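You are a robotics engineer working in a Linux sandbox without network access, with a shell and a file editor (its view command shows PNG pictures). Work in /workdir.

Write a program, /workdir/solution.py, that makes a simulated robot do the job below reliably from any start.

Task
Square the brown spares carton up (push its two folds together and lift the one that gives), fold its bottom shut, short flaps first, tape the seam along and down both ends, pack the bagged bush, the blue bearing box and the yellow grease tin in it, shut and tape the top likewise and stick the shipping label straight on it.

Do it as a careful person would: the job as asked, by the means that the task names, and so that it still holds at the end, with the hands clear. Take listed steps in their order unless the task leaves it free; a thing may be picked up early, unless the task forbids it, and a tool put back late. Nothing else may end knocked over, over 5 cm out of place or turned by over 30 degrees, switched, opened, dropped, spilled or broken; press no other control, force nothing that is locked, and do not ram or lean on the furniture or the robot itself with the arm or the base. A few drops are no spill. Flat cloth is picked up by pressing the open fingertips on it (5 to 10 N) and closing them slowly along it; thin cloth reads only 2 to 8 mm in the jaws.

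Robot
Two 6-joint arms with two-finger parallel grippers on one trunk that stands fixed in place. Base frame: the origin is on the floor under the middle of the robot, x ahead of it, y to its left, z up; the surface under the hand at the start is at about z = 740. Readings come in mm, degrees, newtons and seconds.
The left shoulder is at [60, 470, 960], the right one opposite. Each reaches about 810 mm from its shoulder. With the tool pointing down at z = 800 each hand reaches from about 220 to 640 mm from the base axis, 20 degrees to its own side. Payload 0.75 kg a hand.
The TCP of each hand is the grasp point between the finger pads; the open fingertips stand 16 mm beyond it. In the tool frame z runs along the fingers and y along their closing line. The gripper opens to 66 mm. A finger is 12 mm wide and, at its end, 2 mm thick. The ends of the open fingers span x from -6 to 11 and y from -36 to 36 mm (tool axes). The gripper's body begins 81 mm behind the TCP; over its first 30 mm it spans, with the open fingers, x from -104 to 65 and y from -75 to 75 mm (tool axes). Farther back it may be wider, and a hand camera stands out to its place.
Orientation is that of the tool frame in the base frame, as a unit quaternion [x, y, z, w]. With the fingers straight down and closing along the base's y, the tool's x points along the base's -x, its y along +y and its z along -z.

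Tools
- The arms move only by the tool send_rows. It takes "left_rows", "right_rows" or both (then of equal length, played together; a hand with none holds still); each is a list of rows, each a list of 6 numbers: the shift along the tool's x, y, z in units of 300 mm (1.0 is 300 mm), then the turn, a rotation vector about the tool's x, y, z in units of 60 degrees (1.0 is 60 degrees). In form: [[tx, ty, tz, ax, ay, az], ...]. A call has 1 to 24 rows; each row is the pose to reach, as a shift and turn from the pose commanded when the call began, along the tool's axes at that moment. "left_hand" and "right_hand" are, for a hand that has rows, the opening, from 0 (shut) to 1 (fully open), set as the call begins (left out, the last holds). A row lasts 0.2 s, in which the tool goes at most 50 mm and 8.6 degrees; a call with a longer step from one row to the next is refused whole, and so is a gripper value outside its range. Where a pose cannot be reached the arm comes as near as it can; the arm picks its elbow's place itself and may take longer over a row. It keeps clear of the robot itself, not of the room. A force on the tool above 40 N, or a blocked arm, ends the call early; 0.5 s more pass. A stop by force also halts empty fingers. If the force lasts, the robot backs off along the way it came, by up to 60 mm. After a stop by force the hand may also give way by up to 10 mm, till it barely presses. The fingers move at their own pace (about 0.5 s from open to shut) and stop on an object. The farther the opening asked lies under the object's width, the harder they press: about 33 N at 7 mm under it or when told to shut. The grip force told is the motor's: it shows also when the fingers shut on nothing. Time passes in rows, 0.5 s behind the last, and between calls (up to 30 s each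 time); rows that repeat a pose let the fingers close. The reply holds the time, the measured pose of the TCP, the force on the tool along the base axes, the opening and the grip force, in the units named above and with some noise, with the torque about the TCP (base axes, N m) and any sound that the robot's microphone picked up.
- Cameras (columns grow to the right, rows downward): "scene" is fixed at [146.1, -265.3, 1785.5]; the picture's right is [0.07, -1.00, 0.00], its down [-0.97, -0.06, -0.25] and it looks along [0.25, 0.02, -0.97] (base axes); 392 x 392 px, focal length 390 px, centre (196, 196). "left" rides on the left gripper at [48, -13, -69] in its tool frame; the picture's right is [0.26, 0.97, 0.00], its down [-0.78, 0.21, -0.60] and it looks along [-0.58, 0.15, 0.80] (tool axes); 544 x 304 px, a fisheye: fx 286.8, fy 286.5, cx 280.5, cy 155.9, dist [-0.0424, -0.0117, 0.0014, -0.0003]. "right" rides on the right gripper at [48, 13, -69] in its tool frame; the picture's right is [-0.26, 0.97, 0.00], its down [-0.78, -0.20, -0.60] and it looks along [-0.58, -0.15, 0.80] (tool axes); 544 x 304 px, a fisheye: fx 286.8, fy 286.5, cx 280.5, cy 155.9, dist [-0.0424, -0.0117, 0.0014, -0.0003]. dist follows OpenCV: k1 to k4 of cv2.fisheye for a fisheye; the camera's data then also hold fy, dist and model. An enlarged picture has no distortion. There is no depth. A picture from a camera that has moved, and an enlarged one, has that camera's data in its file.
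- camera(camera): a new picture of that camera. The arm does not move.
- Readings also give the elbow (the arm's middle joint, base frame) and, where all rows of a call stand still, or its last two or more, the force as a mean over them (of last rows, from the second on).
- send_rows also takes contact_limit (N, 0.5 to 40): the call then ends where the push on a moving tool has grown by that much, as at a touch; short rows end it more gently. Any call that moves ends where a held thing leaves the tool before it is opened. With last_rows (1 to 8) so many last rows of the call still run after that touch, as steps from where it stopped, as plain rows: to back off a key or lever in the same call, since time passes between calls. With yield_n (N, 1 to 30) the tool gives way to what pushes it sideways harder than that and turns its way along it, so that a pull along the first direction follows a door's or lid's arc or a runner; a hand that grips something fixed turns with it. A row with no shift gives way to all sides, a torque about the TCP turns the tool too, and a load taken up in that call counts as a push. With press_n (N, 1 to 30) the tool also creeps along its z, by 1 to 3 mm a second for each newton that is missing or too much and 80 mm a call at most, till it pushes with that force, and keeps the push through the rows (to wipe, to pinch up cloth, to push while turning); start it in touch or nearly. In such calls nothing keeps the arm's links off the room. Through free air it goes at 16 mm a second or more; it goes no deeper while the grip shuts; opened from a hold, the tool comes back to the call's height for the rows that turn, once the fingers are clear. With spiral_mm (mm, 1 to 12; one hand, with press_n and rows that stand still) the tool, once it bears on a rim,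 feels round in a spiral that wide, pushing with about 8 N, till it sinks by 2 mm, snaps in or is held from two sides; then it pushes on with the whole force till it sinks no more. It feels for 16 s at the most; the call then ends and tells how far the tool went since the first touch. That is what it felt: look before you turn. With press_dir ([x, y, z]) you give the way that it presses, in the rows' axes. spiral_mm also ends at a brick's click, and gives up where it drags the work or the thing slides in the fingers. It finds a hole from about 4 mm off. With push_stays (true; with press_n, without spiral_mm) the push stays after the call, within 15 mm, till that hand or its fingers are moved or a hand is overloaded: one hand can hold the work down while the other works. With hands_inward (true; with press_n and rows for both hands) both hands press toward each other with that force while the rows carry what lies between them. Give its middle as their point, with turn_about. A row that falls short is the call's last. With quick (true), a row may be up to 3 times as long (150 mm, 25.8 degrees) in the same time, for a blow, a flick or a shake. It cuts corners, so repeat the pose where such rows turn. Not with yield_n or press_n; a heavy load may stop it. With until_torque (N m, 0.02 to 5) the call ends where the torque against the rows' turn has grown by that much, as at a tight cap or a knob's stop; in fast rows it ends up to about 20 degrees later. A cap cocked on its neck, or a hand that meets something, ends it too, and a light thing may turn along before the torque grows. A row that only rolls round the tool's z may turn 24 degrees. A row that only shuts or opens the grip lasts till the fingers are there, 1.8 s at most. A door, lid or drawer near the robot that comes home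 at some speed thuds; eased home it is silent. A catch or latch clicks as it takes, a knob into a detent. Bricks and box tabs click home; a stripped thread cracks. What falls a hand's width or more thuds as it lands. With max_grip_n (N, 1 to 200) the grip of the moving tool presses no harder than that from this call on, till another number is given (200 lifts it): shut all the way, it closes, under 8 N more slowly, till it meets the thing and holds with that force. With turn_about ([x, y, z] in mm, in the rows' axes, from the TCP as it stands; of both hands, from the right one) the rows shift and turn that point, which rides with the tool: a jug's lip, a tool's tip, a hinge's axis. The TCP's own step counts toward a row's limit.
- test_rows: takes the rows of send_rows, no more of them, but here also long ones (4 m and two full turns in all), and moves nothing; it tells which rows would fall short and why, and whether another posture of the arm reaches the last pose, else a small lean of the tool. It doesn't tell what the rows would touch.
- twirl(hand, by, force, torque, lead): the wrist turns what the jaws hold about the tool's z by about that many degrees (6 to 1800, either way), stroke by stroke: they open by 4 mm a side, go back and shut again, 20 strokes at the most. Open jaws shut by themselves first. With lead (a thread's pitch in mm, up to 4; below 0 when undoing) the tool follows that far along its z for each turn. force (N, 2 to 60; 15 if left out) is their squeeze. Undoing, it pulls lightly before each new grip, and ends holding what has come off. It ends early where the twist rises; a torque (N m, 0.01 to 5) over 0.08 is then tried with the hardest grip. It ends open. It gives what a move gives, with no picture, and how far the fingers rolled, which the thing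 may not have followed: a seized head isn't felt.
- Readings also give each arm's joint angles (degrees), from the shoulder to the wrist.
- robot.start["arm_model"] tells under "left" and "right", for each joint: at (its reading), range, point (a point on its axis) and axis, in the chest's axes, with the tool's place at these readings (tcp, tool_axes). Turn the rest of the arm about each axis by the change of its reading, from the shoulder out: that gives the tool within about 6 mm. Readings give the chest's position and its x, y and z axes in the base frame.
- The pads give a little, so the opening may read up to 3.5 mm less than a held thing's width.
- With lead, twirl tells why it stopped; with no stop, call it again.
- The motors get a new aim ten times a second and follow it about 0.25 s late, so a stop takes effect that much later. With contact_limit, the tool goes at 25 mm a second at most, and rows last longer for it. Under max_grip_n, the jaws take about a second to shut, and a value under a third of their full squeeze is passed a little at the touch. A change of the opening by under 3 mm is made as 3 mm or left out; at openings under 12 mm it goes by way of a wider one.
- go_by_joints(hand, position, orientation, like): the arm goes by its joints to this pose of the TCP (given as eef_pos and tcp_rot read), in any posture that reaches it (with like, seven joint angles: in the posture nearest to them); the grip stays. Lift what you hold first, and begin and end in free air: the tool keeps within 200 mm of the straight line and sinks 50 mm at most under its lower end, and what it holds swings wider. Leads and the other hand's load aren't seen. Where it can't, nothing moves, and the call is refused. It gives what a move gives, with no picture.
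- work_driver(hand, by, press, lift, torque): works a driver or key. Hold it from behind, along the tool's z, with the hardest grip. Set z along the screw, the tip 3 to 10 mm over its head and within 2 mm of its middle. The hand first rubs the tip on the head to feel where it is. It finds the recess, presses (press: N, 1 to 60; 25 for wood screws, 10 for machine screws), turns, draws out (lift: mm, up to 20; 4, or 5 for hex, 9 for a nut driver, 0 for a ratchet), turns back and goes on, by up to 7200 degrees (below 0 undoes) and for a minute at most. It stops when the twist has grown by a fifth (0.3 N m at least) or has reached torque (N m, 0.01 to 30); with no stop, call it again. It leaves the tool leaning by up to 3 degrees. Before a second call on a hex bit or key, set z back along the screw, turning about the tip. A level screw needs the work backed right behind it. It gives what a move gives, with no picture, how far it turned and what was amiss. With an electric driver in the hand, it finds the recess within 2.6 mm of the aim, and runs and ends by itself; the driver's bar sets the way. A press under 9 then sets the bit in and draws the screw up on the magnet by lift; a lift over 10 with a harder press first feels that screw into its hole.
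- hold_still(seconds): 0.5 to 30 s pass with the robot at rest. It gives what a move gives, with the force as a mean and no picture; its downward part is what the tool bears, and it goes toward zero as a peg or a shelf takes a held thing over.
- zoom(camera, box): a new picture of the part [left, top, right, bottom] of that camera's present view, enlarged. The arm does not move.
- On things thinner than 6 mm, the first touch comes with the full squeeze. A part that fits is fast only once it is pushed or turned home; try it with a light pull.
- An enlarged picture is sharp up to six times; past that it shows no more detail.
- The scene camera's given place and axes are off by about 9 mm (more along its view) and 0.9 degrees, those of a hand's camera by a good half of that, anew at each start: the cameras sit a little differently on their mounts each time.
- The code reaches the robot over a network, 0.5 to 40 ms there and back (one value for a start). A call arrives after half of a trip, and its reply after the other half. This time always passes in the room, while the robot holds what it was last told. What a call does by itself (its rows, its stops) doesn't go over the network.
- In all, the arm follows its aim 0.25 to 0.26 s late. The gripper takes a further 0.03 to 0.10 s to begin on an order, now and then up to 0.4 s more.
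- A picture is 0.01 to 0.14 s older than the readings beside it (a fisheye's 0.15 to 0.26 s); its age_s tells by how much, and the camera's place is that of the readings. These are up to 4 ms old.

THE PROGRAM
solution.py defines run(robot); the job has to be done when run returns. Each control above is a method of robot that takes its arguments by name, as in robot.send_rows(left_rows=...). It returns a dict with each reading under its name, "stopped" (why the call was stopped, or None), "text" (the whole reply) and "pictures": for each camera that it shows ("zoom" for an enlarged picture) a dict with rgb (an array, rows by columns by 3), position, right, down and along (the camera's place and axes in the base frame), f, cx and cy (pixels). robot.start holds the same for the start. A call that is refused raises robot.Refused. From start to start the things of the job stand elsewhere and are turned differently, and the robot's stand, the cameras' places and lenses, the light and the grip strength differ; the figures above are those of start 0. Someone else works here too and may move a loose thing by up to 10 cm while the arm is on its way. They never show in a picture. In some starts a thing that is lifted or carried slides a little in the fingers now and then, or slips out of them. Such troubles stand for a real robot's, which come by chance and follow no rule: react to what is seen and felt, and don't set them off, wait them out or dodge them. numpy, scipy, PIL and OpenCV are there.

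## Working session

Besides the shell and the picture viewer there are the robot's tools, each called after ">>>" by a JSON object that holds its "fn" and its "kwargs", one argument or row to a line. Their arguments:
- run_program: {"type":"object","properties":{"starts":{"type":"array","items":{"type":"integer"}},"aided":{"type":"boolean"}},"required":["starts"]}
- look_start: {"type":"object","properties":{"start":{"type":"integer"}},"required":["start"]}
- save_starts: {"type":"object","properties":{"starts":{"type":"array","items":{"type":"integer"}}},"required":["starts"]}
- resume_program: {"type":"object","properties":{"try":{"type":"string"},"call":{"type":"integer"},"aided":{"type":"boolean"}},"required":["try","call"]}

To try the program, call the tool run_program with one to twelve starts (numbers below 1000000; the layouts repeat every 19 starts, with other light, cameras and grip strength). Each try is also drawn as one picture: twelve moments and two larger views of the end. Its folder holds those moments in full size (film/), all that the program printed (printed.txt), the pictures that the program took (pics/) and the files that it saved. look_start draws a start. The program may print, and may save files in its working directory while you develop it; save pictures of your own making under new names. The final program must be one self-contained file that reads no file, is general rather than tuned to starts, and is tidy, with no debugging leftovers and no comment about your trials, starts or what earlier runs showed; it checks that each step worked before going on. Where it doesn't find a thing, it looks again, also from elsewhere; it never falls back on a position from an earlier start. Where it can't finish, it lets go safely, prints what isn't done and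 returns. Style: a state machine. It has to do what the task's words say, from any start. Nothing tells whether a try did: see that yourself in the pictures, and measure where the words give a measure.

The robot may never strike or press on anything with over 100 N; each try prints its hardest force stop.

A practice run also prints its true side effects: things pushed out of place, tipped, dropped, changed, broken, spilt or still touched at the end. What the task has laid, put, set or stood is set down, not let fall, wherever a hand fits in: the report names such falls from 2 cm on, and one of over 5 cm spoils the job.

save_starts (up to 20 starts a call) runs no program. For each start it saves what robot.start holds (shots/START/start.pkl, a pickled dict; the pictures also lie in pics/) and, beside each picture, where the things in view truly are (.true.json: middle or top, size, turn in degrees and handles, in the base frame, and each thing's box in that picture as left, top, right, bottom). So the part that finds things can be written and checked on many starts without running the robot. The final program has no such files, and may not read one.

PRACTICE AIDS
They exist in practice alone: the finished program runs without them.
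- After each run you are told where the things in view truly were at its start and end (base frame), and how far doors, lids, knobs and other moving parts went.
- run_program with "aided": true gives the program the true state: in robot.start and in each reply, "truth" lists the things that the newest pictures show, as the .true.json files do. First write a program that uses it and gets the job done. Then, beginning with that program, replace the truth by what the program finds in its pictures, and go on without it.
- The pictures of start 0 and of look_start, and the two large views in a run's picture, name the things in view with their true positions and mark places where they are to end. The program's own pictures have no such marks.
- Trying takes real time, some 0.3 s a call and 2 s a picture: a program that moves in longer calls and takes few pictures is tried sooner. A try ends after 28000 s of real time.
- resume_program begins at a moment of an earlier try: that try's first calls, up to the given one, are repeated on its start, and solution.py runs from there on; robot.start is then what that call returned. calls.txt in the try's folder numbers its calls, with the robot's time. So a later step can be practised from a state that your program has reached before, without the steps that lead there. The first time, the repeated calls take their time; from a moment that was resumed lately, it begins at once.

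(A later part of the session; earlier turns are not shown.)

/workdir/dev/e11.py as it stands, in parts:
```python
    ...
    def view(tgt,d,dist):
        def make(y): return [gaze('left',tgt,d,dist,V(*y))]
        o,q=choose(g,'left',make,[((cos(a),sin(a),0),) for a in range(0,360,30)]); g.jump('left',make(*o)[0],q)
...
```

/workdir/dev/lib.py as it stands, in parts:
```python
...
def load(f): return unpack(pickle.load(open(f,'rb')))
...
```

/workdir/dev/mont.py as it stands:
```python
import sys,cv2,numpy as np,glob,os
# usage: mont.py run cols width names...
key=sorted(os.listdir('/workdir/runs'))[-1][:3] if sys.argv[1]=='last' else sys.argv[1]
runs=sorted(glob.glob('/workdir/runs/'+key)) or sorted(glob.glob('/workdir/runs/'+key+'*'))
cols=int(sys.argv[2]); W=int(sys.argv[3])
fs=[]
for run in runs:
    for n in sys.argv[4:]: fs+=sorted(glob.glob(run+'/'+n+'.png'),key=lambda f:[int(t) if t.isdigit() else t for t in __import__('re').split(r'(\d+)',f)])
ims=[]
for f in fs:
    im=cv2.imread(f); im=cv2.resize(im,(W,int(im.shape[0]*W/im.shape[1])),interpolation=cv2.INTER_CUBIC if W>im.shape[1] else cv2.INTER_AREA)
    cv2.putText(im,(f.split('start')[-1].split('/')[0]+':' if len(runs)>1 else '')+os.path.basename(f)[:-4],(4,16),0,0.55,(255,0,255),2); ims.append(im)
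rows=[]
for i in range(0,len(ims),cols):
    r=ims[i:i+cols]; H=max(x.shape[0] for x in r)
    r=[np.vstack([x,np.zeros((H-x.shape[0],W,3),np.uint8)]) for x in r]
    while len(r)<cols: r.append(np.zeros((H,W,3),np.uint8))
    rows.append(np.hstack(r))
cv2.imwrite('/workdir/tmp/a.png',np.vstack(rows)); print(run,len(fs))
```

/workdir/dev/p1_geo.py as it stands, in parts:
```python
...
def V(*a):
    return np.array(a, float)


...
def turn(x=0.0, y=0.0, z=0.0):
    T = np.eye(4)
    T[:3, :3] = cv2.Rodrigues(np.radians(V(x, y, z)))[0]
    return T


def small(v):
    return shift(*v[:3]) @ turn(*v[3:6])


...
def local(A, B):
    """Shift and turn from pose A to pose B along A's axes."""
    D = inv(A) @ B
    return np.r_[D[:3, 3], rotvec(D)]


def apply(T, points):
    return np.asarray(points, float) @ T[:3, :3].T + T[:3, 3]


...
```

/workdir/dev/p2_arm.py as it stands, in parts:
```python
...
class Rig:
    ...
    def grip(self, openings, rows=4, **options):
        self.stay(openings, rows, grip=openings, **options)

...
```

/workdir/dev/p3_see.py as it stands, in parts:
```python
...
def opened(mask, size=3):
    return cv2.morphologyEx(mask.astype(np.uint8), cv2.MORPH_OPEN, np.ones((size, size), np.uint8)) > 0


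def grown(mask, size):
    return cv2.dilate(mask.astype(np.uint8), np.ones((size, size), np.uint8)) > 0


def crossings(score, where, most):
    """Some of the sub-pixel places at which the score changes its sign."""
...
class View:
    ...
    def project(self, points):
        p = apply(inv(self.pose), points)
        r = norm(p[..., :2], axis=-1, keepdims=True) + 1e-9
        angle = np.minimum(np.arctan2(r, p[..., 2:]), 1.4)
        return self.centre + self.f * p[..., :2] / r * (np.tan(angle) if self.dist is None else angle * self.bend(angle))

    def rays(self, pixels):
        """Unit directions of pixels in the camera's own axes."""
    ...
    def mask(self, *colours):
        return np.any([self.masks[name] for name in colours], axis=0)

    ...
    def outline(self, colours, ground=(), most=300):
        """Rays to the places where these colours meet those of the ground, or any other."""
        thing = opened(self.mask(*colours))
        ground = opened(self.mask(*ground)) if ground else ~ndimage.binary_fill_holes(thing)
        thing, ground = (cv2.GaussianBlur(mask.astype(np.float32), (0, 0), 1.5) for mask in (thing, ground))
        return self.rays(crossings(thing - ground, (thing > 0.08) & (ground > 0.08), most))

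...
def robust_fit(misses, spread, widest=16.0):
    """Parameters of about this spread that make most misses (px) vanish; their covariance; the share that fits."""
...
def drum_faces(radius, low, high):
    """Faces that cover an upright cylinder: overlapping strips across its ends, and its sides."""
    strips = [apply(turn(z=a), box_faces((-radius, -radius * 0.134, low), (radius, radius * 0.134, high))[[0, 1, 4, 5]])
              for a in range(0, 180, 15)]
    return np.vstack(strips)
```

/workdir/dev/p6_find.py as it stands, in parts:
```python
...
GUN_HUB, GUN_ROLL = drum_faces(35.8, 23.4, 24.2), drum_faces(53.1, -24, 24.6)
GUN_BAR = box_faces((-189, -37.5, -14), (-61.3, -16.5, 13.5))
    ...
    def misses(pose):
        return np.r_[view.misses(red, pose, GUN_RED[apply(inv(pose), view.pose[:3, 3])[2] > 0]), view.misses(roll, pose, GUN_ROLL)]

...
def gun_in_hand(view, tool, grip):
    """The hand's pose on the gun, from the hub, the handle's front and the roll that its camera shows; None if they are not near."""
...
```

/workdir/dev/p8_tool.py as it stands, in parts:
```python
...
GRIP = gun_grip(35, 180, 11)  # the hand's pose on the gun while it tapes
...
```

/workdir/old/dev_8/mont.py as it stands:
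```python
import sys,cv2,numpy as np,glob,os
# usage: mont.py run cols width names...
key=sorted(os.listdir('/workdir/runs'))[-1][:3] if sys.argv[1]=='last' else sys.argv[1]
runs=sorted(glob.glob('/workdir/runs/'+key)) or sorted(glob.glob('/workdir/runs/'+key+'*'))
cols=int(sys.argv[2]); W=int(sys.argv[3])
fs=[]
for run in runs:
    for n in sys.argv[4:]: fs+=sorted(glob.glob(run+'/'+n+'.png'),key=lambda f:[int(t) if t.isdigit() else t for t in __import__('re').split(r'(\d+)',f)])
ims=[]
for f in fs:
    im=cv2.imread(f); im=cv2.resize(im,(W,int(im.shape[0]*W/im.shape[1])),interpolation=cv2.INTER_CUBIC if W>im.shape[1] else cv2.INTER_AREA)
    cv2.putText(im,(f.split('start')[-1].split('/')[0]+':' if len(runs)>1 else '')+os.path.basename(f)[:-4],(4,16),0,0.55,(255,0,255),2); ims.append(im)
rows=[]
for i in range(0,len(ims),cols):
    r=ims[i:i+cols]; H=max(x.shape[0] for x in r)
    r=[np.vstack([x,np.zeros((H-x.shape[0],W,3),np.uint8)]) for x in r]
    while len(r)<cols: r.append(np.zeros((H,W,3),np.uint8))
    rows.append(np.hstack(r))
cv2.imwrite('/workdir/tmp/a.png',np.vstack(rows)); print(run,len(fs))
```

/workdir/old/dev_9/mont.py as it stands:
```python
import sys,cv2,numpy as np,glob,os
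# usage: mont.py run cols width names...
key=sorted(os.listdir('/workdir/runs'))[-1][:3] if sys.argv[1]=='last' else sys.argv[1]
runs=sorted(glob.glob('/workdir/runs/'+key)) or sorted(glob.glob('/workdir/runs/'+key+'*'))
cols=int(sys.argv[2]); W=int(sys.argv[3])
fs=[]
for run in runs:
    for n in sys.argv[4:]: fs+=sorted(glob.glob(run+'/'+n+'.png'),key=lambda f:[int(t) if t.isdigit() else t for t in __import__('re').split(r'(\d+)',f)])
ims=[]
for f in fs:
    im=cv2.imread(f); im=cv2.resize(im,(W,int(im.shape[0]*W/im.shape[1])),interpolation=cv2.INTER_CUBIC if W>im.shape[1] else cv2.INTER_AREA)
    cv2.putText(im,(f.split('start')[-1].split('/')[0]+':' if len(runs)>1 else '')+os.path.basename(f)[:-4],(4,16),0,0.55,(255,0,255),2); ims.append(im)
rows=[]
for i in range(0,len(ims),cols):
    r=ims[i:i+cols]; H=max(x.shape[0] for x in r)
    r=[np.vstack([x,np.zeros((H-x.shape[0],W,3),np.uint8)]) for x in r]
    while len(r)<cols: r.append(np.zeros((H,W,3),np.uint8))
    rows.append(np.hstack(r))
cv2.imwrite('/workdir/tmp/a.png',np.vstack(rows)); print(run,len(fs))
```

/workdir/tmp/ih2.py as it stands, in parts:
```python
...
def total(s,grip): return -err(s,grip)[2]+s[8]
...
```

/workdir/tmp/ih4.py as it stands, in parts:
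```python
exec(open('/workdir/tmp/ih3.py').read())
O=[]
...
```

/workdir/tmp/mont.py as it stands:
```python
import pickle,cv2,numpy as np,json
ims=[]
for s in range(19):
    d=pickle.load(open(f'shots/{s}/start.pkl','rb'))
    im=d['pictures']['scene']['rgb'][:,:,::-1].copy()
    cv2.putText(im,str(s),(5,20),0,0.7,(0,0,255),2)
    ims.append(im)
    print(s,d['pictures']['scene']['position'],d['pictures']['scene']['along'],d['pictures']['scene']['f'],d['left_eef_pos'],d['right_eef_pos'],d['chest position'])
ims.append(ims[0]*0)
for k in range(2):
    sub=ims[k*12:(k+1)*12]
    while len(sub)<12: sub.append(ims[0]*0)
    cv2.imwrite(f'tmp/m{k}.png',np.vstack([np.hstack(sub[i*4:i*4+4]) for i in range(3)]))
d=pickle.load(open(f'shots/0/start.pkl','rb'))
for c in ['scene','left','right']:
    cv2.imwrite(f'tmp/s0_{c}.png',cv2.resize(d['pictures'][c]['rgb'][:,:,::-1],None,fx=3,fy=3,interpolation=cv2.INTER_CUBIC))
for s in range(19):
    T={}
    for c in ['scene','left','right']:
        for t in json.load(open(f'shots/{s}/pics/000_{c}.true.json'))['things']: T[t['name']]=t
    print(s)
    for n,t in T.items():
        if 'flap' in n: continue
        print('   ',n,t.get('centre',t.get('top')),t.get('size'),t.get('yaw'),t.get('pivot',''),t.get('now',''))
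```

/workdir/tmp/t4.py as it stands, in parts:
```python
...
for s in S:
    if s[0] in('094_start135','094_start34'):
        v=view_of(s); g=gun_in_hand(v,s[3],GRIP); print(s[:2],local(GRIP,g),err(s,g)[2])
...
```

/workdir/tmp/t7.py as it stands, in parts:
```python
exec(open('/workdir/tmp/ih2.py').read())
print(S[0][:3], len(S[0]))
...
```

```bash
cd /workdir; grep -H "VARIANT\|TROUBLE" runs/097_start*/log.txt | cut -c10-170; tail -12 runs/097_start1/log.txt | cut -c1-200
```

```text
start1/log.txt:VARIANT 8 (360, -600, 1030, 25) -0.0 0.5 2.7 [-3.5  2.1 -4.4] [-1.6  0.9 -1.9 -0.1  3.5  0.4] 25.0
start1/log.txt:VARIANT 0 (360, -600, 1030, 25) -0.3 5.1 6.0 [-3.3  1.1 -4.3] [-0.5 -0.3  2.1  0.7  7.8  0.2] 25.2
start135/log.txt:VARIANT 8 (360, -600, 1030, 25) -0.2 -0.2 0.0 [-3.8  1.3 -3.6] [ 1.2  1.5 -0.9 -0.4  0.9  0.4] 27.5
start135/log.txt:VARIANT 0 (360, -600, 1030, 25) -0.0 1.0 0.6 [-4.1  1.2 -4.9] [0.5 0.5 1.9 0.2 3.8 0. ] 27.9
start135/log.txt:VARIANT 8 (360, -600, 1030, 25) -0.1 0.1 -1.3 [-3.   0.4 -3.8] [ 0.5 -1.6  0.6  0.5 -0.8  1.1] 28.4
start29/log.txt:VARIANT 8 (360, -600, 1030, 25) -0.1 -1.8 1.8 [-6.  3. -4.] [-0.6 -2.6  0.2 -0.1  2.   1. ] 32.2
start29/log.txt:VARIANT 0 (360, -600, 1030, 25) 0.1 -2.0 -2.0 [-5.4  2.5 -5.5] [ 0.8 -2.3  0.3  0.2 -2.   1.3] 32.2
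start29/log.txt:VARIANT 8 (360, -600, 1030, 25) 0.1 -1.5 -2.0 [-6.7  2.8 -3.7] [-0.  -2.6 -1.  -0.3 -2.2  1.2] 32.0
start34/log.txt:VARIANT 8 (360, -550, 1030, 25) 0.2 -0.0 5.5 [-2.6  0.8 -3.4] [1.3 0.  0.7 0.4 7.  0. ] 21.9
start34/log.txt:VARIANT 0 (360, -550, 1030, 25) 0.2 3.0 6.0 [-2.7  1.7 -3.4] [-1.9 -0.8 -0.5 -0.1  7.9  0.7] 22.2
start34/log.txt:VARIANT 8 (360, -550, 1030, 25) 0.4 0.1 3.0 [-3.8  1.7 -3.7] [-0.6 -1.   0.5  0.2  4.8  0.5] 22.1
start8/log.txt:VARIANT 8 (360, -600, 1030, 25) -0.1 0.3 0.3 [-2.3  1.9 -4.3] [-1.6 -1.  -1.3 -0.2  0.7  0.6] 20.4
start8/log.txt:VARIANT 0 (360, -600, 1030, 25) -0.1 4.0 4.1 [-4.1  0.4 -4.3] [-0.8 -3.1  1.4  0.2  4.4  1. ] 20.2
start8/log.txt:VARIANT 8 (360, -600, 1030, 25) -0.0 -0.4 4.6 [-3.4  0.6 -3.8] [-4.  -0.9 -2.   0.3  5.5  0.2] 19.6
      rest 1.00 0.22
   GUN [ 580. -616.] 8 err [ 0.2  1.2 -0.3]
Traceback (most recent call last):
  File "solution.py", line 2729, in run
    try: state=state()
               ~~~~~^^
  File "solution.py", line 2763, in trial
    lean,via,above=job.plan_taping(gun,stance,-30)
    ^^^^^^^^^^^^^^
TypeError: cannot unpack non-iterable NoneType object

END t 138 calls 78 ['square the carton', 'shut and tape its bottom', 'pack the bagged bush', 'pack the blue bearing box', 'pack the yellow grease tin', 'shut and tape its top', 'stick the label on'] {
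```

```bash
cd /workdir; cat > tmp/t8.py <<'EOF'
exec(open('/workdir/dev/lib.py').read())
import glob
def err(P,t,grip):
    G=P@inv(grip); a=apply(inv(G),t[0])-V(-38,-10,0); b=apply(inv(G),t[1])-V(-131.4,-27,0)
    return a+(a-b)*1.5, np.degrees(np.arctan2(b[2]-a[2],93.4))
def parts_of(view,tool,grip):
    outlines = ((view.outline(['red'], most=3000), GUN_HUB, 100), (view.outline(['red'], ['tape', 'card'], 3000), GUN_BAR, 40),
                (view.outline(['tape', 'card'], ['mat', 'pale'], 3000), GUN_ROLL, 100))
    return [(rays[np.abs(view.misses(rays, tool @ inv(grip), shape)) < 45][:most], shape) for rays, shape, most in outlines]
def fit(view,tool,grip,spread):
    parts=parts_of(view,tool,grip)
    change,_,share=robust_fit(lambda v: np.concatenate([view.misses(rays, tool @ small(v) @ inv(grip), shape) for rays, shape in parts]),spread,30)
    return grip@inv(small(change)),share,[len(r) for r,_ in parts]
if __name__=='__main__':
  for d in sorted(glob.glob('/workdir/runs/097_start*')):
    for n1,P1,t1,n2,P2,t2,gun in pickle.load(open(d+'/data.pkl','rb')):
        v1,v2=load(d+'/v%03dr.pkl'%n1),load(d+'/v%03dr.pkl'%n2)
        A,sa,na=fit(v2,P2,GRIP,(4,2.5,3,.5,5,.5))
        H0=inv(gun)@P1
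        B,sb,nb=fit(v1,P1,GRIP,(4,2.5,3,.5,.3,.5))
        C,sc,nc=fit(v2,P2,B,(1,.7,.5,.3,5,.3))
        print(d[-8:],'true piv %4.1f'%err(P2,t2,GRIP)[1],'| old %5.1f %4.1f %.2f'%(err(P2,t2,A)[0][2],err(P2,t2,A)[1],sa),'| first',local(GRIP,B)[:3],'%.2f'%sb,nb,'e1 %.1f'%err(P1,t1,B)[0][2],'| new %5.1f %4.1f %.2f'%(err(P2,t2,C)[0][2],err(P2,t2,C)[1],sc),nc)
EOF
python3 tmp/t8.py; python3 dev/mont.py 097_start34 2 544 $(python3 -c "
import pickle;D=pickle.load(open('runs/097_start34/data.pkl','rb'));print('v%03dr v%03dr'%(D[0][0],D[0][3]))")
```

```text
7_start1 true piv  2.7 | old   2.6 -0.8 0.63 | first [ 0.2  1.5 -1. ] 0.65 [100, 40, 100] e1 1.0 | new   5.2 -1.8 0.60 [100, 40, 100]
7_start1 true piv  6.0 | old   3.8 -1.9 0.65 | first [1.1 1.  0.4] 0.71 [100, 28, 100] e1 1.1 | new   4.5 -1.8 0.63 [100, 40, 100]
start135 true piv  0.0 | old  -0.4 -0.9 0.58 | first [ 1.2  0.9 -0.1] 0.48 [100, 40, 100] e1 1.5 | new   0.7 -1.3 0.60 [100, 40, 100]
start135 true piv  0.6 | old   4.0 -3.3 0.54 | first [-0.6  3.1 -4.3] 0.40 [100, 40, 100] e1 3.8 | new  -0.6 -0.5 0.58 [100, 40, 100]
start135 true piv -1.3 | old  -2.4 -0.7 0.64 | first [-0.3  3.1 -3.6] 0.42 [100, 40, 100] e1 4.9 | new   0.8 -0.8 0.60 [100, 40, 100]
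_start29 true piv  1.8 | old  -4.2 -0.3 0.68 | first [0.9 1.3 1.5] 0.77 [100, 40, 100] e1 0.6 | new  -2.6 -0.9 0.64 [100, 40, 100]
_start29 true piv -2.0 | old  -4.1 -0.2 0.71 | first [-0.1 -0.1  1.2] 0.77 [100, 24, 100] e1 -0.3 | new  -1.9 -0.9 0.68 [100, 24, 100]
_start29 true piv -2.0 | old  -4.8  0.1 0.66 | first [0.  1.7 0.6] 0.74 [100, 38, 100] e1 0.5 | new  -2.8 -0.7 0.61 [100, 40, 100]
_start34 true piv  5.5 | old   5.1 -1.5 0.62 | first [1.8 1.3 1.7] 0.69 [100, 40, 100] e1 -4.0 | new  12.5 -4.2 0.56 [66, 40, 100]
_start34 true piv  6.0 | old   5.9 -1.9 0.46 | first [ 0.1 -0.2  0.6] 0.64 [90, 40, 100] e1 -3.9 | new   6.4 -2.2 0.45 [14, 40, 100]
_start34 true piv  3.0 | old   5.5 -1.9 0.49 | first [ 0.  -0.8  0.7] 0.68 [84, 40, 100] e1 -4.6 | new   7.4 -2.5 0.49 [39, 40, 100]
7_start8 true piv  0.3 | old   4.7 -0.5 0.69 | first [-0.6 -0.7  0.6] 0.83 [100, 0, 100] e1 -0.4 | new   5.6 -1.0 0.66 [100, 40, 100]
7_start8 true piv  4.1 | old   2.4 -0.4 0.66 | first [ 1.  -0.   1.4] 0.86 [100, 0, 100] e1 -0.3 | new   4.5 -1.0 0.65 [100, 40, 100]
7_start8 true piv  4.6 | old   5.0 -1.0 0.67 | first [-0.9 -0.   0. ] 0.87 [100, 0, 100] e1 -1.1 | new   8.6 -2.4 0.68 [100, 40, 100]
/workdir/runs/097_start34 2
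```

View /workdir/tmp/a.png

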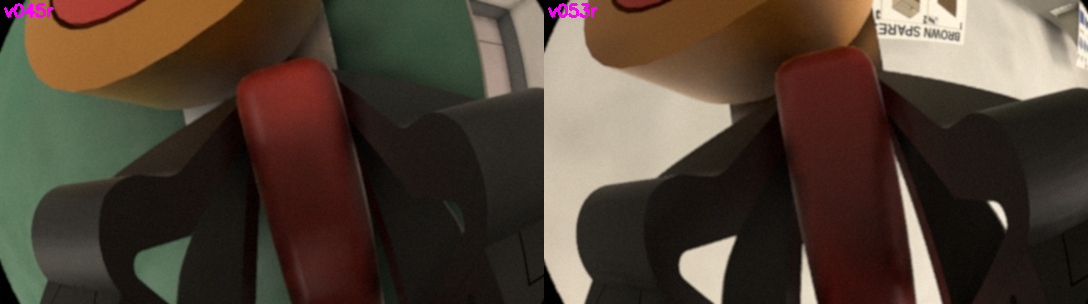

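```bash
cd /workdir; sed -n 1,104p dev/p3_see.py | grep -v "^$" | cut -c1-200 | sed -n 1,92p
```

```text
# ---------------------------------------------------------------- pictures
LENS = {hand: facing(V(47.8, 12.8 * s, -69.4), V(-0.578, -0.153 * s, 0.802), V(-0.775, -0.206 * s, -0.597))
        for hand, s in SIGN.items()}
SIGHT = {hand: unit(LENS[hand][:3, 2] + V(0.25, 0, 0.1)) for hand in HANDS}  # where the fingers hide least
WIDE_SIGHT = {hand: unit(LENS[hand][:3, 2] + V(0.12, 0, 0.05)) for hand in HANDS}  # with more of the picture all round
def remount(on_tool, mount):
    return shift(*(on_tool[:3, 3] + mount[:3])) @ turn(*mount[3:]) @ shift(*-on_tool[:3, 3]) @ on_tool
def opened(mask, size=3):
    return cv2.morphologyEx(mask.astype(np.uint8), cv2.MORPH_OPEN, np.ones((size, size), np.uint8)) > 0
def grown(mask, size):
    return cv2.dilate(mask.astype(np.uint8), np.ones((size, size), np.uint8)) > 0
def crossings(score, where, most):
    """Some of the sub-pixel places at which the score changes its sign."""
    found = []
    for axis in (0, 1):
        after = np.roll(score, -1, axis)
        hit = where & (score * after < 0)
        hit[-1, :] = hit[:, -1] = False
        y, x = np.nonzero(hit)
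        t = score[hit] / (score[hit] - after[hit])
        found.append(np.c_[x + t * axis, y + t * (1 - axis)] + 0.5)
    return np.random.default_rng(0).permutation(np.vstack(found))[:most]
def tint(rgb):
    """Factors for red, green and blue that make the green mat in this picture grey."""
    image = cv2.blur(rgb.astype(np.float32), (3, 3)).reshape(-1, 3) + 2
    red, _, blue = np.log(image / image[:, 1:2]).T
    mat = (red < -0.17) & (red > -0.55) & (blue < -0.05) & (blue > -0.45) & (image[:, 1] > 45)
    return np.exp(-V(np.median(red[mat]), 0, np.median(blue[mat]))) if mat.sum() > 500 else V(1.38, 1, 1.23)
# least and most red, least and most blue (as logs of their ratio to green), least brightness; all against the mat
COLOURS = {'mat': (-0.16, 0.13, -0.2, 0.16, 0.25), 'card': (0.4, 0.78, -0.4, 0.0, 0.3), 'tape': (0.56, 0.98, -1.9, -0.4, 0.25),
           'red': (1.0, 3, -0.4, 0.5, 0.1), 'yellow': (0.2, 0.56, -4, -0.35, 1.0), 'blue': (-1.5, 0.2, 0.42, 2, 0.2),
           'pale': (0.16, 0.45, 0.04, 0.33, 0.8), 'white': (0.16, 0.45, 0.0, 0.33, 1.2)}
class View:
    """A picture with its camera."""
    def __init__(self, data, balance=1.0):
        self.rgb, self.balance = data['rgb'], balance
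        self.pose = shift(*data['position'])
        self.pose[:3, :3] = Rotation.from_matrix(np.column_stack([data[k] for k in ('right', 'down', 'along')])).as_matrix()
        self.f = V(data['f'], data.get('fy', data['f']))
        self.centre = V(data['cx'], data['cy'])
        self.dist = data.get('dist')
    def bend(self, angle):
        return 1 + sum(k * angle ** (2 * i + 2) for i, k in enumerate(self.dist))
    def project(self, points):
        p = apply(inv(self.pose), points)
        r = norm(p[..., :2], axis=-1, keepdims=True) + 1e-9
        angle = np.minimum(np.arctan2(r, p[..., 2:]), 1.4)
        return self.centre + self.f * p[..., :2] / r * (np.tan(angle) if self.dist is None else angle * self.bend(angle))
    def rays(self, pixels):
        """Unit directions of pixels in the camera's own axes."""
        xy = (np.asarray(pixels, float) - self.centre) / self.f
        r = norm(xy, axis=-1, keepdims=True) + 1e-9
        angle = np.arctan(r)
        if self.dist is not None:
            for _ in range(9):
                angle = r / self.bend(np.minimum(angle, 1.4))
        return np.concatenate([xy / r * np.sin(angle), np.cos(angle)], -1)
    @cached_property
    def image(self):
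        return (cv2.GaussianBlur(self.rgb.astype(np.float32), (0, 0), 0.7) + 2) * self.balance
    @cached_property
    def masks(self):
        level = self.image[..., 1]
        red, blue = np.log(self.image[..., 0] / level), np.log(self.image[..., 2] / level)
        hues = {name: (red > c[0]) & (red < c[1]) & (blue > c[2]) & (blue < c[3]) for name, c in COLOURS.items()}
        table = (hues['mat'] | hues['card']) & (level > 30)
        usual = np.median(level[table]) if table.mean() > 0.03 else 110
        masks = {name: hue & (level > COLOURS[name][4] * usual) for name, hue in hues.items()}
        return dict(masks, bright=(level > 0.6 * usual) & ~masks['mat'] & ~masks['card'])
    def mask(self, *colours):
        return np.any([self.masks[name] for name in colours], axis=0)
    def sample(self, values, points):
        """The values of the pixels in which the points appear."""
        u = (self.project(points) - 0.5).reshape(-1, 2)
        return ndimage.map_coordinates(values.astype(np.float32), u.T[::-1], order=1).reshape(np.shape(points)[:-1])
    def at(self, points, *colours):
        """How much the picture has these colours where the points appear; without colours, whether they appear."""
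        return self.sample(self.mask(*colours) if colours else self.rgb.max(2) > 3, points)
```

```bash
cd /workdir; cat > tmp/ih3.py <<'EOF'
exec(open('/workdir/tmp/ih2.py').read())
def edges(view,least=0.035,sig=1.3):
    image=cv2.GaussianBlur(np.log(view.image+6).astype(np.float32),(0,0),sig)
    gy,gx=np.gradient(image,axis=(0,1)); (gyy,gxy),gxx=np.gradient(gy,axis=(0,1)),np.gradient(gx,axis=1)
    bend=(gx*gx*gxx+2*gx*gy*gxy+gy*gy*gyy).sum(2)
    return view.rays(crossings(bend,np.sqrt((gx*gx+gy*gy).sum(2))>least,20000))
def draw(v,tool,grip,shapes,rays,tag=''):
    im=cv2.resize(v.rgb[:,:,::-1],None,fx=2,fy=2); im=np.clip(im.astype(float)*1.3,0,255).astype(np.uint8)
    yy,xx=np.mgrid[0:304:1.,0:544:1.]; R=v.rays(np.dstack([xx,yy]).reshape(-1,2)+.5)
    for p in v.project(apply(v.pose,rays*100)): im[min(int(p[1]*2),607),min(int(p[0]*2),1087)]=(0,255,255)
    for sh,col in zip(shapes,((0,255,0),(255,255,0),(255,0,255),(255,0,0),(0,0,255))):
        m=v.misses(R,tool@inv(grip),sh).reshape(304,544)
        for p in crossings(m,np.abs(m)<5,5000): im[min(int(p[1]*2),607),min(int(p[0]*2),1087)]=col
    cv2.putText(im,tag,(5,590),0,0.7,(255,0,255),2)
    return im[:,:860]
EOF
cat > tmp/t9.py <<'EOF'
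exec(open('/workdir/tmp/ih3.py').read())
ims=[]
for key in (('094_start135',0),('094_start34',1),('094_start29',0),('094_start8',0)):
    s=[s for s in S if s[0]==key[0]][key[1]]; v=load(s[2]); g=gun_in_hand(v,s[3],GRIP)
    ims.append(draw(v,s[3],g,(GUN_HUB,GUN_ROLL,GUN_BAR,drum_faces(53.1,24,24.6)),edges(v),'%s %.1f'%(key,err(s,g)[2])))
cv2.imwrite('/workdir/tmp/a.png',np.vstack([np.hstack(ims[:2]),np.hstack(ims[2:4])]))
EOF
python3 tmp/t9.py; grep -n "def outside" -A14 dev/p3_see.py; grep -n "def drum_faces" -A8 dev/p*.py | cut -c1-200
```

```text
140:def outside(rays, quads):
141-    """Angle by which each ray from the origin misses the union of the quads; below 0 inside."""
142-    normals = np.cross(quads, np.roll(quads, -1, 1))
143-    normals /= norm(normals, axis=2, keepdims=True) + 1e-12
144-    middle = quads.mean(1)
145-    middle /= norm(middle, axis=1, keepdims=True)
146-    normals *= -np.sign(np.einsum('qed,qd->qe', normals, middle))[..., None]
147-    by_edges = (rays @ normals.reshape(-1, 3).T).reshape(len(rays), len(quads), 4).max(2)
148-    spread = np.arccos(np.einsum('qed,qd->qe', quads / norm(quads, axis=2, keepdims=True), middle).min(1).clip(-1, 1))
149-    return np.maximum(by_edges, np.arccos((rays @ middle.T).clip(-1, 1)) - spread).min(1)
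150-
151-
152-def slopes(function, x, step=1e-3):
153-    value = function(x)
154-    return value, np.column_stack([(function(x + d) - value) / step for d in step * np.eye(len(x))])
dev/p3_see.py:211:def drum_faces(radius, low, high):
dev/p3_see.py-212-    """Faces that cover an upright cylinder: overlapping strips across its ends, and its sides."""
dev/p3_see.py-213-    strips = [apply(turn(z=a), box_faces((-radius, -radius * 0.134, low), (radius, radius * 0.134, high))[[0, 1, 4, 5]])
dev/p3_see.py-214-              for a in range(0, 180, 15)]
dev/p3_see.py-215-    return np.vstack(strips)
```

View /workdir/tmp/a.png

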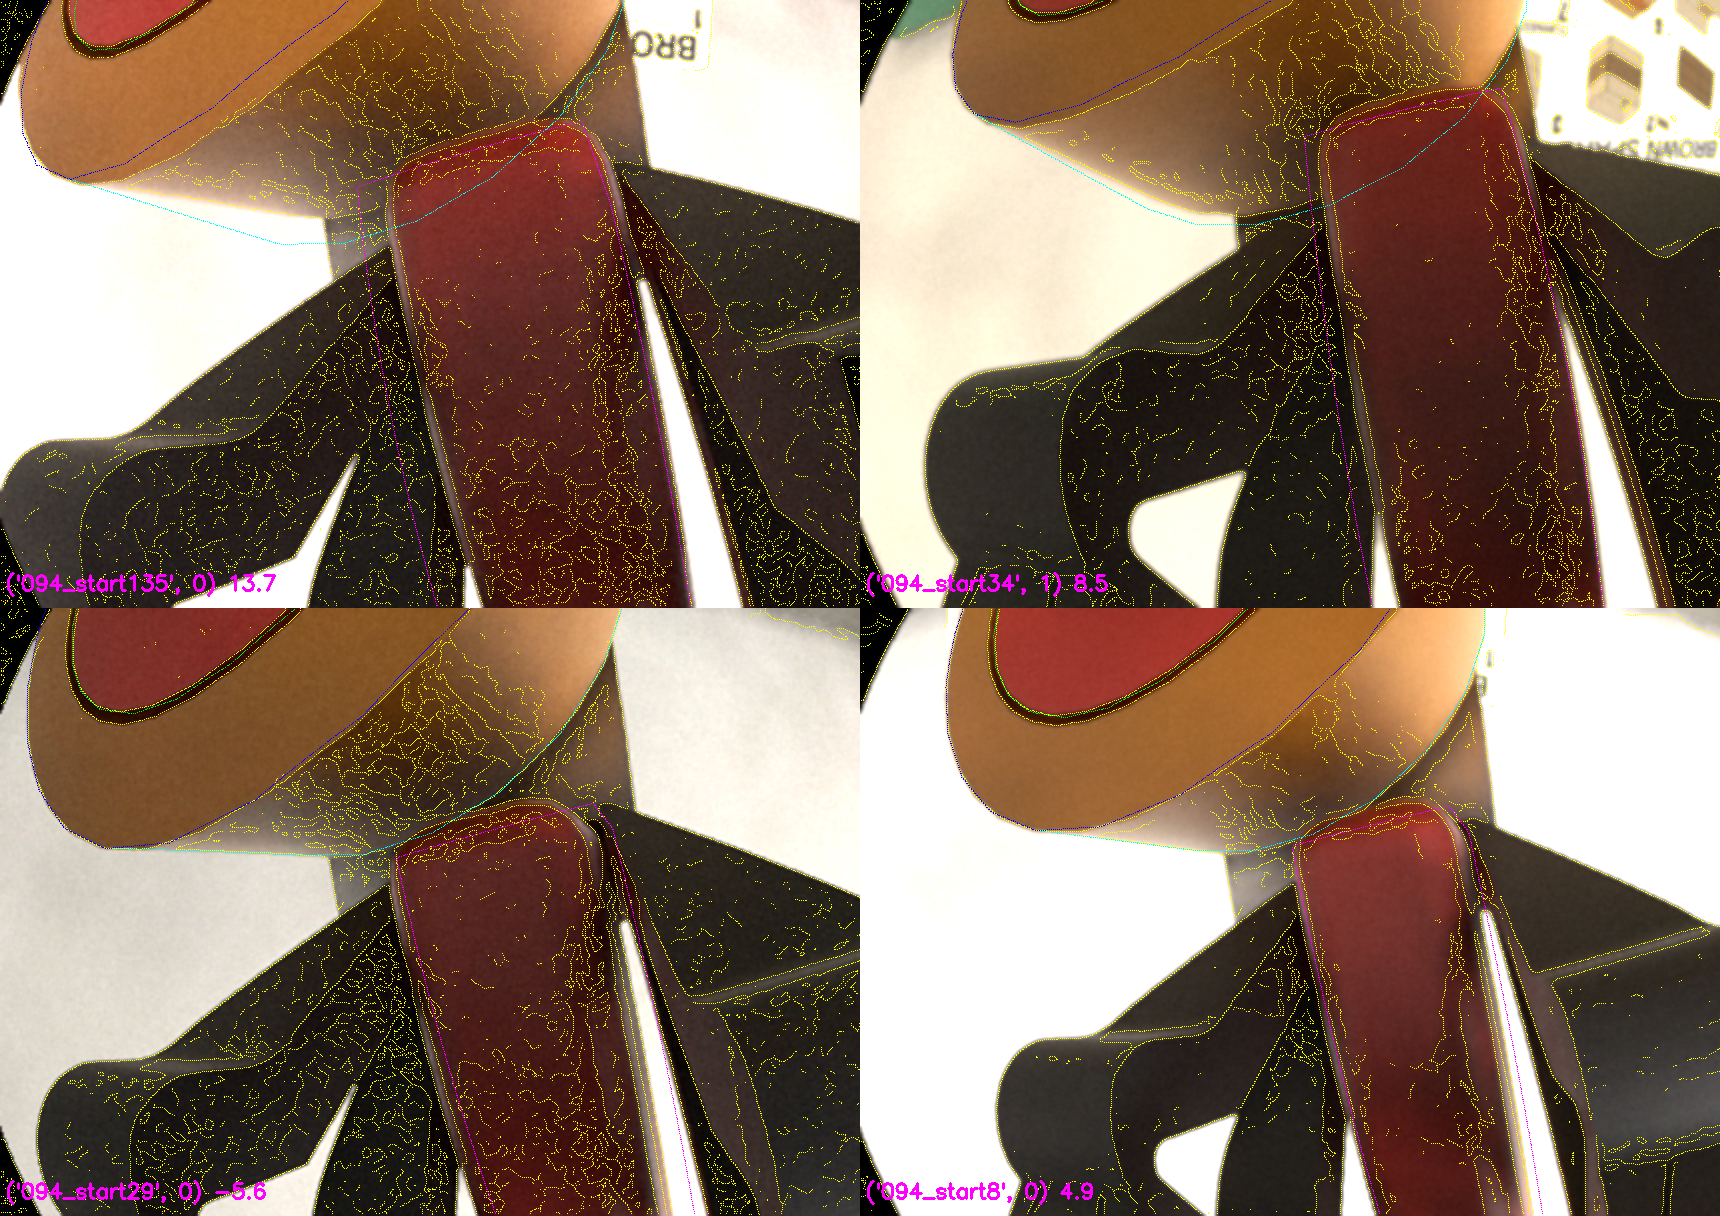

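```bash
cd /workdir; cat > tmp/t10.py <<'EOF'
exec(open('/workdir/tmp/ih3.py').read())
import multiprocessing as mp, glob
for d in sorted(glob.glob('/workdir/runs/097_start*')):
    for n1,P1,t1,n2,P2,t2,gun in pickle.load(open(d+'/data.pkl','rb')):
        S.append((d[14:],n2,d+'/v%03dr.pkl'%n2,P2,None,t2[0],t2[1],None,0))
def piv(s,grip):
    G=s[3]@inv(grip); a=apply(inv(G),s[5])-V(-38,-10,0); b=apply(inv(G),s[6])-V(-131.4,-27,0)
    return np.degrees(np.arctan2(b[2]-a[2],93.4))
def fit(view,tool,grip,outlines,spread=(4,2.5,3,.5,5,.5),widest=30):
    parts=[(rays[np.abs(view.misses(rays, tool @ inv(grip), shape)) < near][:most], shape) for rays, shape, most, near in outlines]
    change,_,share=robust_fit(lambda v: np.concatenate([view.misses(rays, tool @ small(v) @ inv(grip), shape) for rays, shape in parts]),spread,widest)
    return grip@inv(small(change)),share
def one(s):
    v=load(s[2]); T=s[3]
    hub,bar,roll=v.outline(['red'], most=3000),v.outline(['red'], ['tape', 'card'], 3000),v.outline(['tape', 'card'], ['mat', 'pale'], 3000)
    A=fit(v,T,GRIP,[(hub,GUN_HUB,100,45),(bar,GUN_BAR,40,45),(roll,GUN_ROLL,100,45)])
    E=edges(v,0.06)
    px=v.project(apply(v.pose,E*100)).astype(int); near=grown(opened(v.mask('mat','pale')),7)[px[:,1].clip(0,303),px[:,0].clip(0,543)]
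    B=fit(v,T,GRIP,[(hub,GUN_HUB,80,45),(bar,GUN_BAR,30,45),(E[near],GUN_ROLL,200,45)])
    C=fit(v,T,A[0],[(hub,GUN_HUB,80,20),(bar,GUN_BAR,30,20),(E[near],GUN_ROLL,150,18)],widest=12)
    D=fit(v,T,B[0],[(hub,GUN_HUB,60,6),(E[near],GUN_ROLL,150,5)],widest=3)
    return [(err(s,g)[2],piv(s,g),sh,total(s,g)) for g,sh in (A,B,C,D)]
with mp.Pool(2) as p: R=np.array(p.map(one,S))
np.set_printoptions(precision=2)
for k in range(R.shape[1]):
    e=R[:,k]; print(k,'lat mean %.1f sd %.1f'%(e[:,0].mean(),e[:,0].std()),'piv %.2f sd %.2f'%(e[:,1].mean(),e[:,1].std()),'share',e[:,2].min().round(2),e[:,2].mean().round(2),'total %.1f sd %.1f'%(e[:84,3].mean(),e[:84,3].std()),np.sort(e[:84,3])[[0,1,2,3,-4,-3,-2,-1]].round())
for s,r in zip(S,R):
    if np.abs(r[:,1]).max()>2: print(s[0],s[1],r[:,1].round(1),r[:,0].round(),r[:,2])
EOF
time python3 tmp/t10.py
```

```text
0 lat mean 0.7 sd 4.4 piv -0.82 sd 1.12 share 0.44 0.62 total -2.2 sd 4.0 [-20. -12. -10. -10.   4.   4.   6.   6.]
1 lat mean 0.6 sd 5.6 piv -1.12 sd 1.66 share 0.14 0.41 total -2.0 sd 5.3 [-16. -11. -10.  -8.   9.  10.  16.  24.]
2 lat mean 0.4 sd 4.5 piv -0.79 sd 1.20 share 0.27 0.58 total -2.0 sd 4.1 [-28. -11.  -8.  -7.   4.   5.   5.   8.]
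3 lat mean 0.0 sd 5.5 piv -0.86 sd 1.56 share 0.33 0.69 total -1.5 sd 5.2 [-13. -11. -10.  -8.   8.   9.  15.  27.]
070_start0 475 [-0.1 -3.3 -2.8 -3.5] [1. 6. 7. 7.] [0.65 0.34 0.47 0.42]
070_start5 429 [-0.7  4.9 -1.9  4.6] [  3. -13.   5. -12.] [0.52 0.26 0.47 0.48]
073_start11 425 [-0.1 -2.5 -1.9 -2.4] [-6. -2. -3. -2.] [0.65 0.34 0.43 0.48]
073_start17 462 [-0.5 -2.6 -0.7 -2.2] [7. 9. 8. 8.] [0.62 0.35 0.6  0.6 ]
073_start2 230 [-1.  -4.1 -1.  -2.3] [1. 6. 1. 2.] [0.63 0.28 0.61 0.56]
073_start6 193 [-2.1 -0.5 -0.6 -0.4] [ 4. -1. -0. -1.] [0.59 0.53 0.62 0.89]
073_start6 531 [-1.7 -2.4 -0.9 -1.9] [3. 2. 1. 1.] [0.58 0.35 0.48 0.6 ]
073_start6 607 [ 0.4 -2.3 -0.1 -2.7] [-2.  2. -1.  4.] [0.62 0.33 0.58 0.56]
074_start8 265 [-1.2 -2.3 -1.  -1. ] [5. 7. 4. 4.] [0.72 0.44 0.64 0.74]
075_start20 538 [-0.4 -2.2 -0.5 -0.8] [-1.  2. -1. -0.] [0.66 0.39 0.59 0.64]
075_start21 235 [-0.3 -2.9 -0.3 -2.2] [-3.  1. -3.  0.] [0.65 0.32 0.53 0.52]
075_start36 567 [-2.6 -1.8 -1.8 -0.4] [9. 9. 8. 5.] [0.49 0.36 0.46 0.7 ]
075_start36 675 [ 0.1 -2.4 -1.2 -2.6] [ 5.  9.  8. 10.] [0.59 0.35 0.52 0.52]
075_start36 771 [ 0.5 -2.9 -0.3 -2.7] [ 4. 11.  5. 10.] [0.62 0.36 0.53 0.56]
091_start130 495 [-0.8 -4.3 -4.  -4.3] [-0.  7.  7.  7.] [0.62 0.32 0.42 0.48]
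091_start135 364 [-1.7  5.7 -1.1  7.1] [ -0. -26.  -2. -29.] [0.59 0.14 0.58 0.33]
091_start26 697 [-0.6 -2.1 -0.1 -0.2] [-2.  1. -4. -4.] [0.56 0.33 0.54 0.71]
091_start37 301 [-0.6 -2.4 -0.7 -2.2] [5. 7. 6. 8.] [0.62 0.33 0.55 0.48]
094_start1 417 [-1.3 -3.1 -0.8 -1.9] [2. 4. 1. 2.] [0.68 0.36 0.62 0.6 ]
094_start135 242 [ -6.9  -6.2 -10.1  -5.2] [14. 10. 22.  7.] [0.44 0.26 0.27 0.35]
094_start135 358 [-2.4 -3.3 -0.4 -3.3] [ 3.  4. -3.  3.] [0.56 0.31 0.6  0.54]
094_start135 632 [-5.6  0.  -2.6 -0.2] [10. -5.  2. -4.] [0.46 0.4  0.42 0.78]
094_start26 247 [-0.6 -2.6 -0.3 -0.2] [-2.  3. -3. -3.] [0.62 0.35 0.64 0.73]
094_start29 746 [ 0.5 -2.3 -0.3 -2.5] [-7. -1. -5.  0.] [0.71 0.34 0.53 0.59]
094_start29 828 [-0.3 -2.3 -2.  -2.5] [-4. -0. -1.  0.] [0.68 0.37 0.42 0.52]
094_start31 272 [-0.5 -2.1 -0.1 -2. ] [-3. -2. -5. -2.] [0.72 0.36 0.59 0.58]
094_start34 226 [-1.4 -3.  -0.8 -3. ] [5. 7. 3. 7.] [0.54 0.24 0.64 0.48]
094_start34 520 [-3.3  0.4 -0.1  0.2] [ 8. -3.  0. -3.] [0.5  0.33 0.57 0.65]
094_start34 618 [-0.6 -2.4 -0.3 -2.3] [1. 4. 0. 3.] [0.52 0.25 0.54 0.48]
094_start34 716 [-2.   3.4 -1.3  3.2] [  6. -12.   4. -11.] [0.45 0.2  0.56 0.4 ]
097_start135 48 [-0.9 -3.  -0.3 -3. ] [-0.  3. -2.  2.] [0.58 0.32 0.53 0.43]
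097_start135 78 [-3.3 -3.9 -3.5 -3.2] [4. 5. 4. 3.] [0.54 0.25 0.37 0.4 ]
097_start135 106 [-0.7 -3.6 -0.3 -3.2] [-2.  4. -4.  3.] [0.64 0.3  0.52 0.52]
097_start34 81 [-1.9 -4.4 -1.5 -3.2] [ 6. 11.  4.  8.] [0.46 0.21 0.61 0.49]
097_start34 111 [-1.9 -3.4 -1.3 -3.1] [6. 9. 4. 8.] [0.49 0.23 0.58 0.58]
real	0m38.144s
user	1m11.874s
sys	0m0.935s
```

```bash
cd /workdir; python3 - <<'EOF'
s=open('/workdir/tmp/t10.py').read()
a=s.index("    E=edges(v,0.06)"); b=s.index("with mp.Pool")
s=s[:a]+'''    E=edges(v,0.045)
    level=v.image[...,1]; ground=opened(v.mask('mat','pale'))
    dark=opened((v.image.max(2)<0.42*np.median(level[ground])))
    where=grown(ground,7)&~grown(dark,9)&~grown(opened(v.mask('red')),9)
    px=v.project(apply(v.pose,E*100)).astype(int); near=where[px[:,1].clip(0,303),px[:,0].clip(0,543)]
    O=[(hub,GUN_HUB,80,45),(bar,GUN_BAR,30,45),(E[near],GUN_ROLL,200,45)]
    B=fit(v,T,GRIP,O)
    def score(g): return sum((np.abs(v.misses(r[:n*3],T@inv(g),sh))<1.2).sum() for r,sh,n,_ in [(hub[np.abs(v.misses(hub,T@inv(GRIP),GUN_HUB))<60],GUN_HUB,30,0),(E[near],GUN_ROLL,2000,0)])
    cands=[fit(v,T,GRIP@turn(y=p),[(r,sh,n,25) for r,sh,n,_ in O],widest=10) for p in (-2,2,6,10,14)]
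    C=max(cands,key=lambda c:score(c[0]))
    D=max([A,B,fit(v,T,A[0],[(r,sh,n,18) for r,sh,n,_ in O],widest=10)],key=lambda c:score(c[0]))
    return [(err(s,g)[2],piv(s,g),sh,total(s,g)) for g,sh in (A,B,C,D)]
'''+s[b:]
open('/workdir/tmp/t10.py','w').write(s)
EOF
time python3 tmp/t10.py
```

```text
0 lat mean 0.7 sd 4.4 piv -0.82 sd 1.12 share 0.44 0.62 total -2.2 sd 4.0 [-20. -12. -10. -10.   4.   4.   6.   6.]
1 lat mean -0.4 sd 4.1 piv -0.68 sd 1.03 share 0.22 0.45 total -1.5 sd 3.6 [-9. -8. -8. -7.  5.  6.  6. 11.]
2 lat mean -0.1 sd 4.2 piv -0.66 sd 0.89 share 0.34 0.53 total -1.7 sd 3.5 [-13.  -9.  -7.  -7.   5.   6.   6.   9.]
3 lat mean -0.4 sd 4.0 piv -0.46 sd 0.66 share 0.34 0.59 total -1.3 sd 3.3 [-14.  -7.  -6.  -6.   5.   6.   6.   8.]
070_start0 475 [-0.1 -3.3 -3.6 -0.1] [1. 7. 8. 1.] [0.65 0.37 0.38 0.65]
073_start11 425 [-0.1 -2.4 -2.1 -0.1] [-6. -1. -1. -6.] [0.65 0.36 0.38 0.65]
073_start17 462 [-0.5 -2.  -2.2 -0.2] [7. 9. 8. 6.] [0.62 0.33 0.37 0.56]
073_start2 230 [-1.  -3.  -0.3 -0.3] [ 1.  3. -2. -2.] [0.63 0.3  0.51 0.58]
073_start4 494 [-0.3 -2.4 -1.3 -0. ] [-7. -2. -4. -7.] [0.58 0.33 0.43 0.54]
073_start6 193 [-2.1 -0.3 -0.3 -0.3] [ 4. -1. -1. -1.] [0.59 0.61 0.61 0.69]
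073_start6 531 [-1.7 -2.9 -1.5 -0.1] [ 3.  4.  1. -1.] [0.58 0.37 0.41 0.61]
073_start6 607 [ 0.4 -2.3 -1.8  0.4] [-2.  3.  2. -2.] [0.62 0.32 0.38 0.62]
075_start21 481 [-0.1 -2.4 -0.4 -0.1] [-2.  1. -2. -2.] [0.68 0.32 0.48 0.68]
075_start36 567 [-2.6 -0.3 -0.3 -0.3] [9. 6. 6. 6.] [0.49 0.47 0.52 0.47]
075_start36 771 [ 0.5 -2.2 -1.2  0.5] [4. 9. 7. 4.] [0.62 0.37 0.45 0.62]
091_start130 495 [-0.8 -3.  -5.  -0.8] [-0.  5.  9. -0.] [0.62 0.38 0.34 0.62]
091_start26 478 [-1.3 -2.2  0.2 -2.1] [-2.  0. -5. -0.] [0.5  0.31 0.46 0.36]
091_start26 603 [-0.8 -2.7 -2.4 -0.1] [-3.  2.  2. -4.] [0.53 0.32 0.4  0.56]
091_start26 697 [-0.6 -3.2 -3.5 -0.2] [-2.  4.  5. -4.] [0.56 0.36 0.39 0.53]
091_start30 441 [-1.1 -2.5 -2.7 -1.1] [-2.  1.  2. -2.] [0.62 0.37 0.39 0.62]
094_start135 242 [-6.9 -2.   0.3 -4.7] [14. -0. -5.  8.] [0.44 0.25 0.47 0.34]
094_start135 358 [-2.4 -0.1 -0.3 -0.3] [ 3. -5. -3. -3.] [0.56 0.38 0.61 0.63]
094_start135 632 [-5.6  0.1 -0.1 -0.2] [10. -5. -4. -4.] [0.46 0.37 0.58 0.57]
094_start29 746 [ 0.5 -2.2 -2.3  0.5] [-7. -1. -0. -7.] [0.71 0.35 0.36 0.71]
094_start29 828 [-0.3 -3.2 -2.2 -0.3] [-4.  2. -0. -4.] [0.68 0.35 0.35 0.68]
094_start34 520 [-3.3  0.1 -0.1 -0. ] [ 8. -1. -0. -0.] [0.5  0.47 0.59 0.59]
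097_start135 78 [-3.3 -1.1  0.  -0. ] [ 4. -3. -5. -4.] [0.54 0.22 0.49 0.51]
real	1m39.853s
user	3m3.399s
sys	0m0.900s
```

```bash
cd /workdir; python3 - <<'EOF'
s=open('/workdir/tmp/t10.py').read()
a=s.index("    O=[(hub"); b=s.index("with mp.Pool")
s=s[:a]+'''    def fits(O,starts,widest):
        parts=[(rays[np.abs(v.misses(rays, T @ inv(GRIP), shape)) < 45][:most], shape) for rays, shape, most in O]
        out=[]
        for p in starts:
            g=GRIP@turn(y=p)
            change,_,share=robust_fit(lambda x: np.concatenate([v.misses(rays, T @ small(x) @ inv(g), shape) for rays, shape in parts]),(4,2.5,3,.5,5,.5),widest)
            out.append((g@inv(small(change)),share))
        return max(out,key=lambda c:c[1])
    O=[(hub,GUN_HUB,80),(bar,GUN_BAR,30),(roll,GUN_ROLL,60),(E[near],GUN_ROLL,160)]
    B=fits(O,(0,),30); C=fits(O,(-3,2,7),8); D=fits(O,(-3,0,3,6,9),4)
    if s[0]=='094_start29' and s[1]==828: cv2.imwrite('/workdir/tmp/a.png',draw(v,T,B[0],(GUN_HUB,GUN_ROLL,GUN_BAR),E[near]))
    return [(err(s,g)[2],piv(s,g),sh,total(s,g)) for g,sh in (A,B,C,D)]
'''+s[b:]
open('/workdir/tmp/t10.py','w').write(s)
EOF
time python3 tmp/t10.py
```

```text
0 lat mean 0.7 sd 4.4 piv -0.82 sd 1.12 share 0.44 0.62 total -2.2 sd 4.0 [-20. -12. -10. -10.   4.   4.   6.   6.]
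1 lat mean 0.1 sd 4.0 piv -0.86 sd 1.08 share 0.19 0.45 total -1.9 sd 3.4 [-10.  -7.  -7.  -7.   5.   5.   5.  11.]
2 lat mean -0.3 sd 3.7 piv -0.69 sd 0.92 share 0.28 0.47 total -1.7 sd 3.3 [-10.  -7.  -7.  -7.   5.   5.   5.  10.]
3 lat mean -0.2 sd 3.8 piv -0.66 sd 0.84 share 0.32 0.48 total -1.6 sd 3.3 [-7. -7. -7. -7.  5.  5.  5.  9.]
070_start0 475 [-0.1 -2.9 -2.8 -2.8] [1. 6. 6. 6.] [0.65 0.36 0.36 0.36]
073_start11 425 [-0.1 -2.6 -2.6 -2.7] [-6. -0.  0.  0.] [0.65 0.38 0.39 0.39]
073_start2 230 [-1.  -2.8 -2.8 -0.5] [ 1.  3.  3. -2.] [0.63 0.33 0.34 0.37]
073_start4 494 [-0.3 -2.3 -2.3 -2.3] [-7. -2. -2. -2.] [0.58 0.33 0.33 0.33]
073_start6 193 [-2.1 -0.3 -0.3 -0.3] [ 4. -1. -1. -1.] [0.59 0.6  0.6  0.6 ]
073_start6 531 [-1.7 -3.  -2.9 -3. ] [3. 4. 4. 4.] [0.58 0.36 0.37 0.37]
073_start6 607 [ 0.4 -2.4 -2.4 -2.4] [-2.  3.  3.  3.] [0.62 0.36 0.37 0.37]
075_start21 481 [-0.1 -2.7 -0.2 -0.3] [-2.  1. -3. -2.] [0.68 0.3  0.45 0.48]
075_start32 176 [-1.1 -2.5 -2.4 -2.5] [-2.  0.  0.  0.] [0.6  0.34 0.34 0.35]
075_start32 550 [-0.3 -2.5 -2.7 -0.9] [-5. -1. -1. -4.] [0.62 0.28 0.33 0.34]
075_start36 567 [-2.6 -2.1 -0.6 -0.2] [9. 9. 6. 6.] [0.49 0.32 0.42 0.45]
091_start130 495 [-0.8 -2.1 -1.8 -1.8] [-0.  3.  2.  2.] [0.62 0.41 0.42 0.42]
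091_start26 478 [-1.3 -1.4 -1.4 -2.8] [-2. -2. -2.  1.] [0.5  0.33 0.34 0.35]
091_start26 603 [-0.8 -3.7 -2.7 -2.7] [-3.  4.  1.  1.] [0.53 0.28 0.32 0.32]
091_start26 697 [-0.6 -2.4 -2.4 -3.1] [-2.  0.  0.  4.] [0.56 0.34 0.34 0.35]
091_start30 441 [-1.1 -2.3 -2.4 -2.4] [-2.  1.  1.  1.] [0.62 0.41 0.41 0.41]
094_start135 242 [-6.9 -3.3 -3.5 -0.1] [14.  4.  4. -4.] [0.44 0.33 0.35 0.42]
094_start135 358 [-2.4 -0.3 -0.3 -0.3] [ 3. -4. -4. -3.] [0.56 0.43 0.45 0.51]
094_start135 632 [-5.6 -2.1 -0.4 -0.1] [10. -0. -4. -5.] [0.46 0.32 0.41 0.41]
094_start135 734 [-0.2 -3.7 -0.2 -0.2] [-4.  5. -4. -4.] [0.63 0.35 0.47 0.47]
094_start29 746 [ 0.5 -2.5 -2.6 -1. ] [-7.  0.  1. -3.] [0.71 0.38 0.39 0.43]
094_start29 828 [-0.3 -2.4 -2.3 -2.7] [-4.  1.  0.  2.] [0.68 0.37 0.38 0.39]
094_start34 520 [-3.3 -0.  -0.1 -0.1] [ 8. -0.  0.  0.] [0.5  0.47 0.49 0.49]
097_start135 78 [-3.3  0.   0.   0. ] [ 4. -5. -5. -5.] [0.54 0.43 0.43 0.43]
097_start34 111 [-1.9 -3.4  0.3 -0.6] [ 6.  8. -2.  2.] [0.49 0.19 0.28 0.36]
real	2m15.543s
user	4m14.003s
sys	0m1.184s
```

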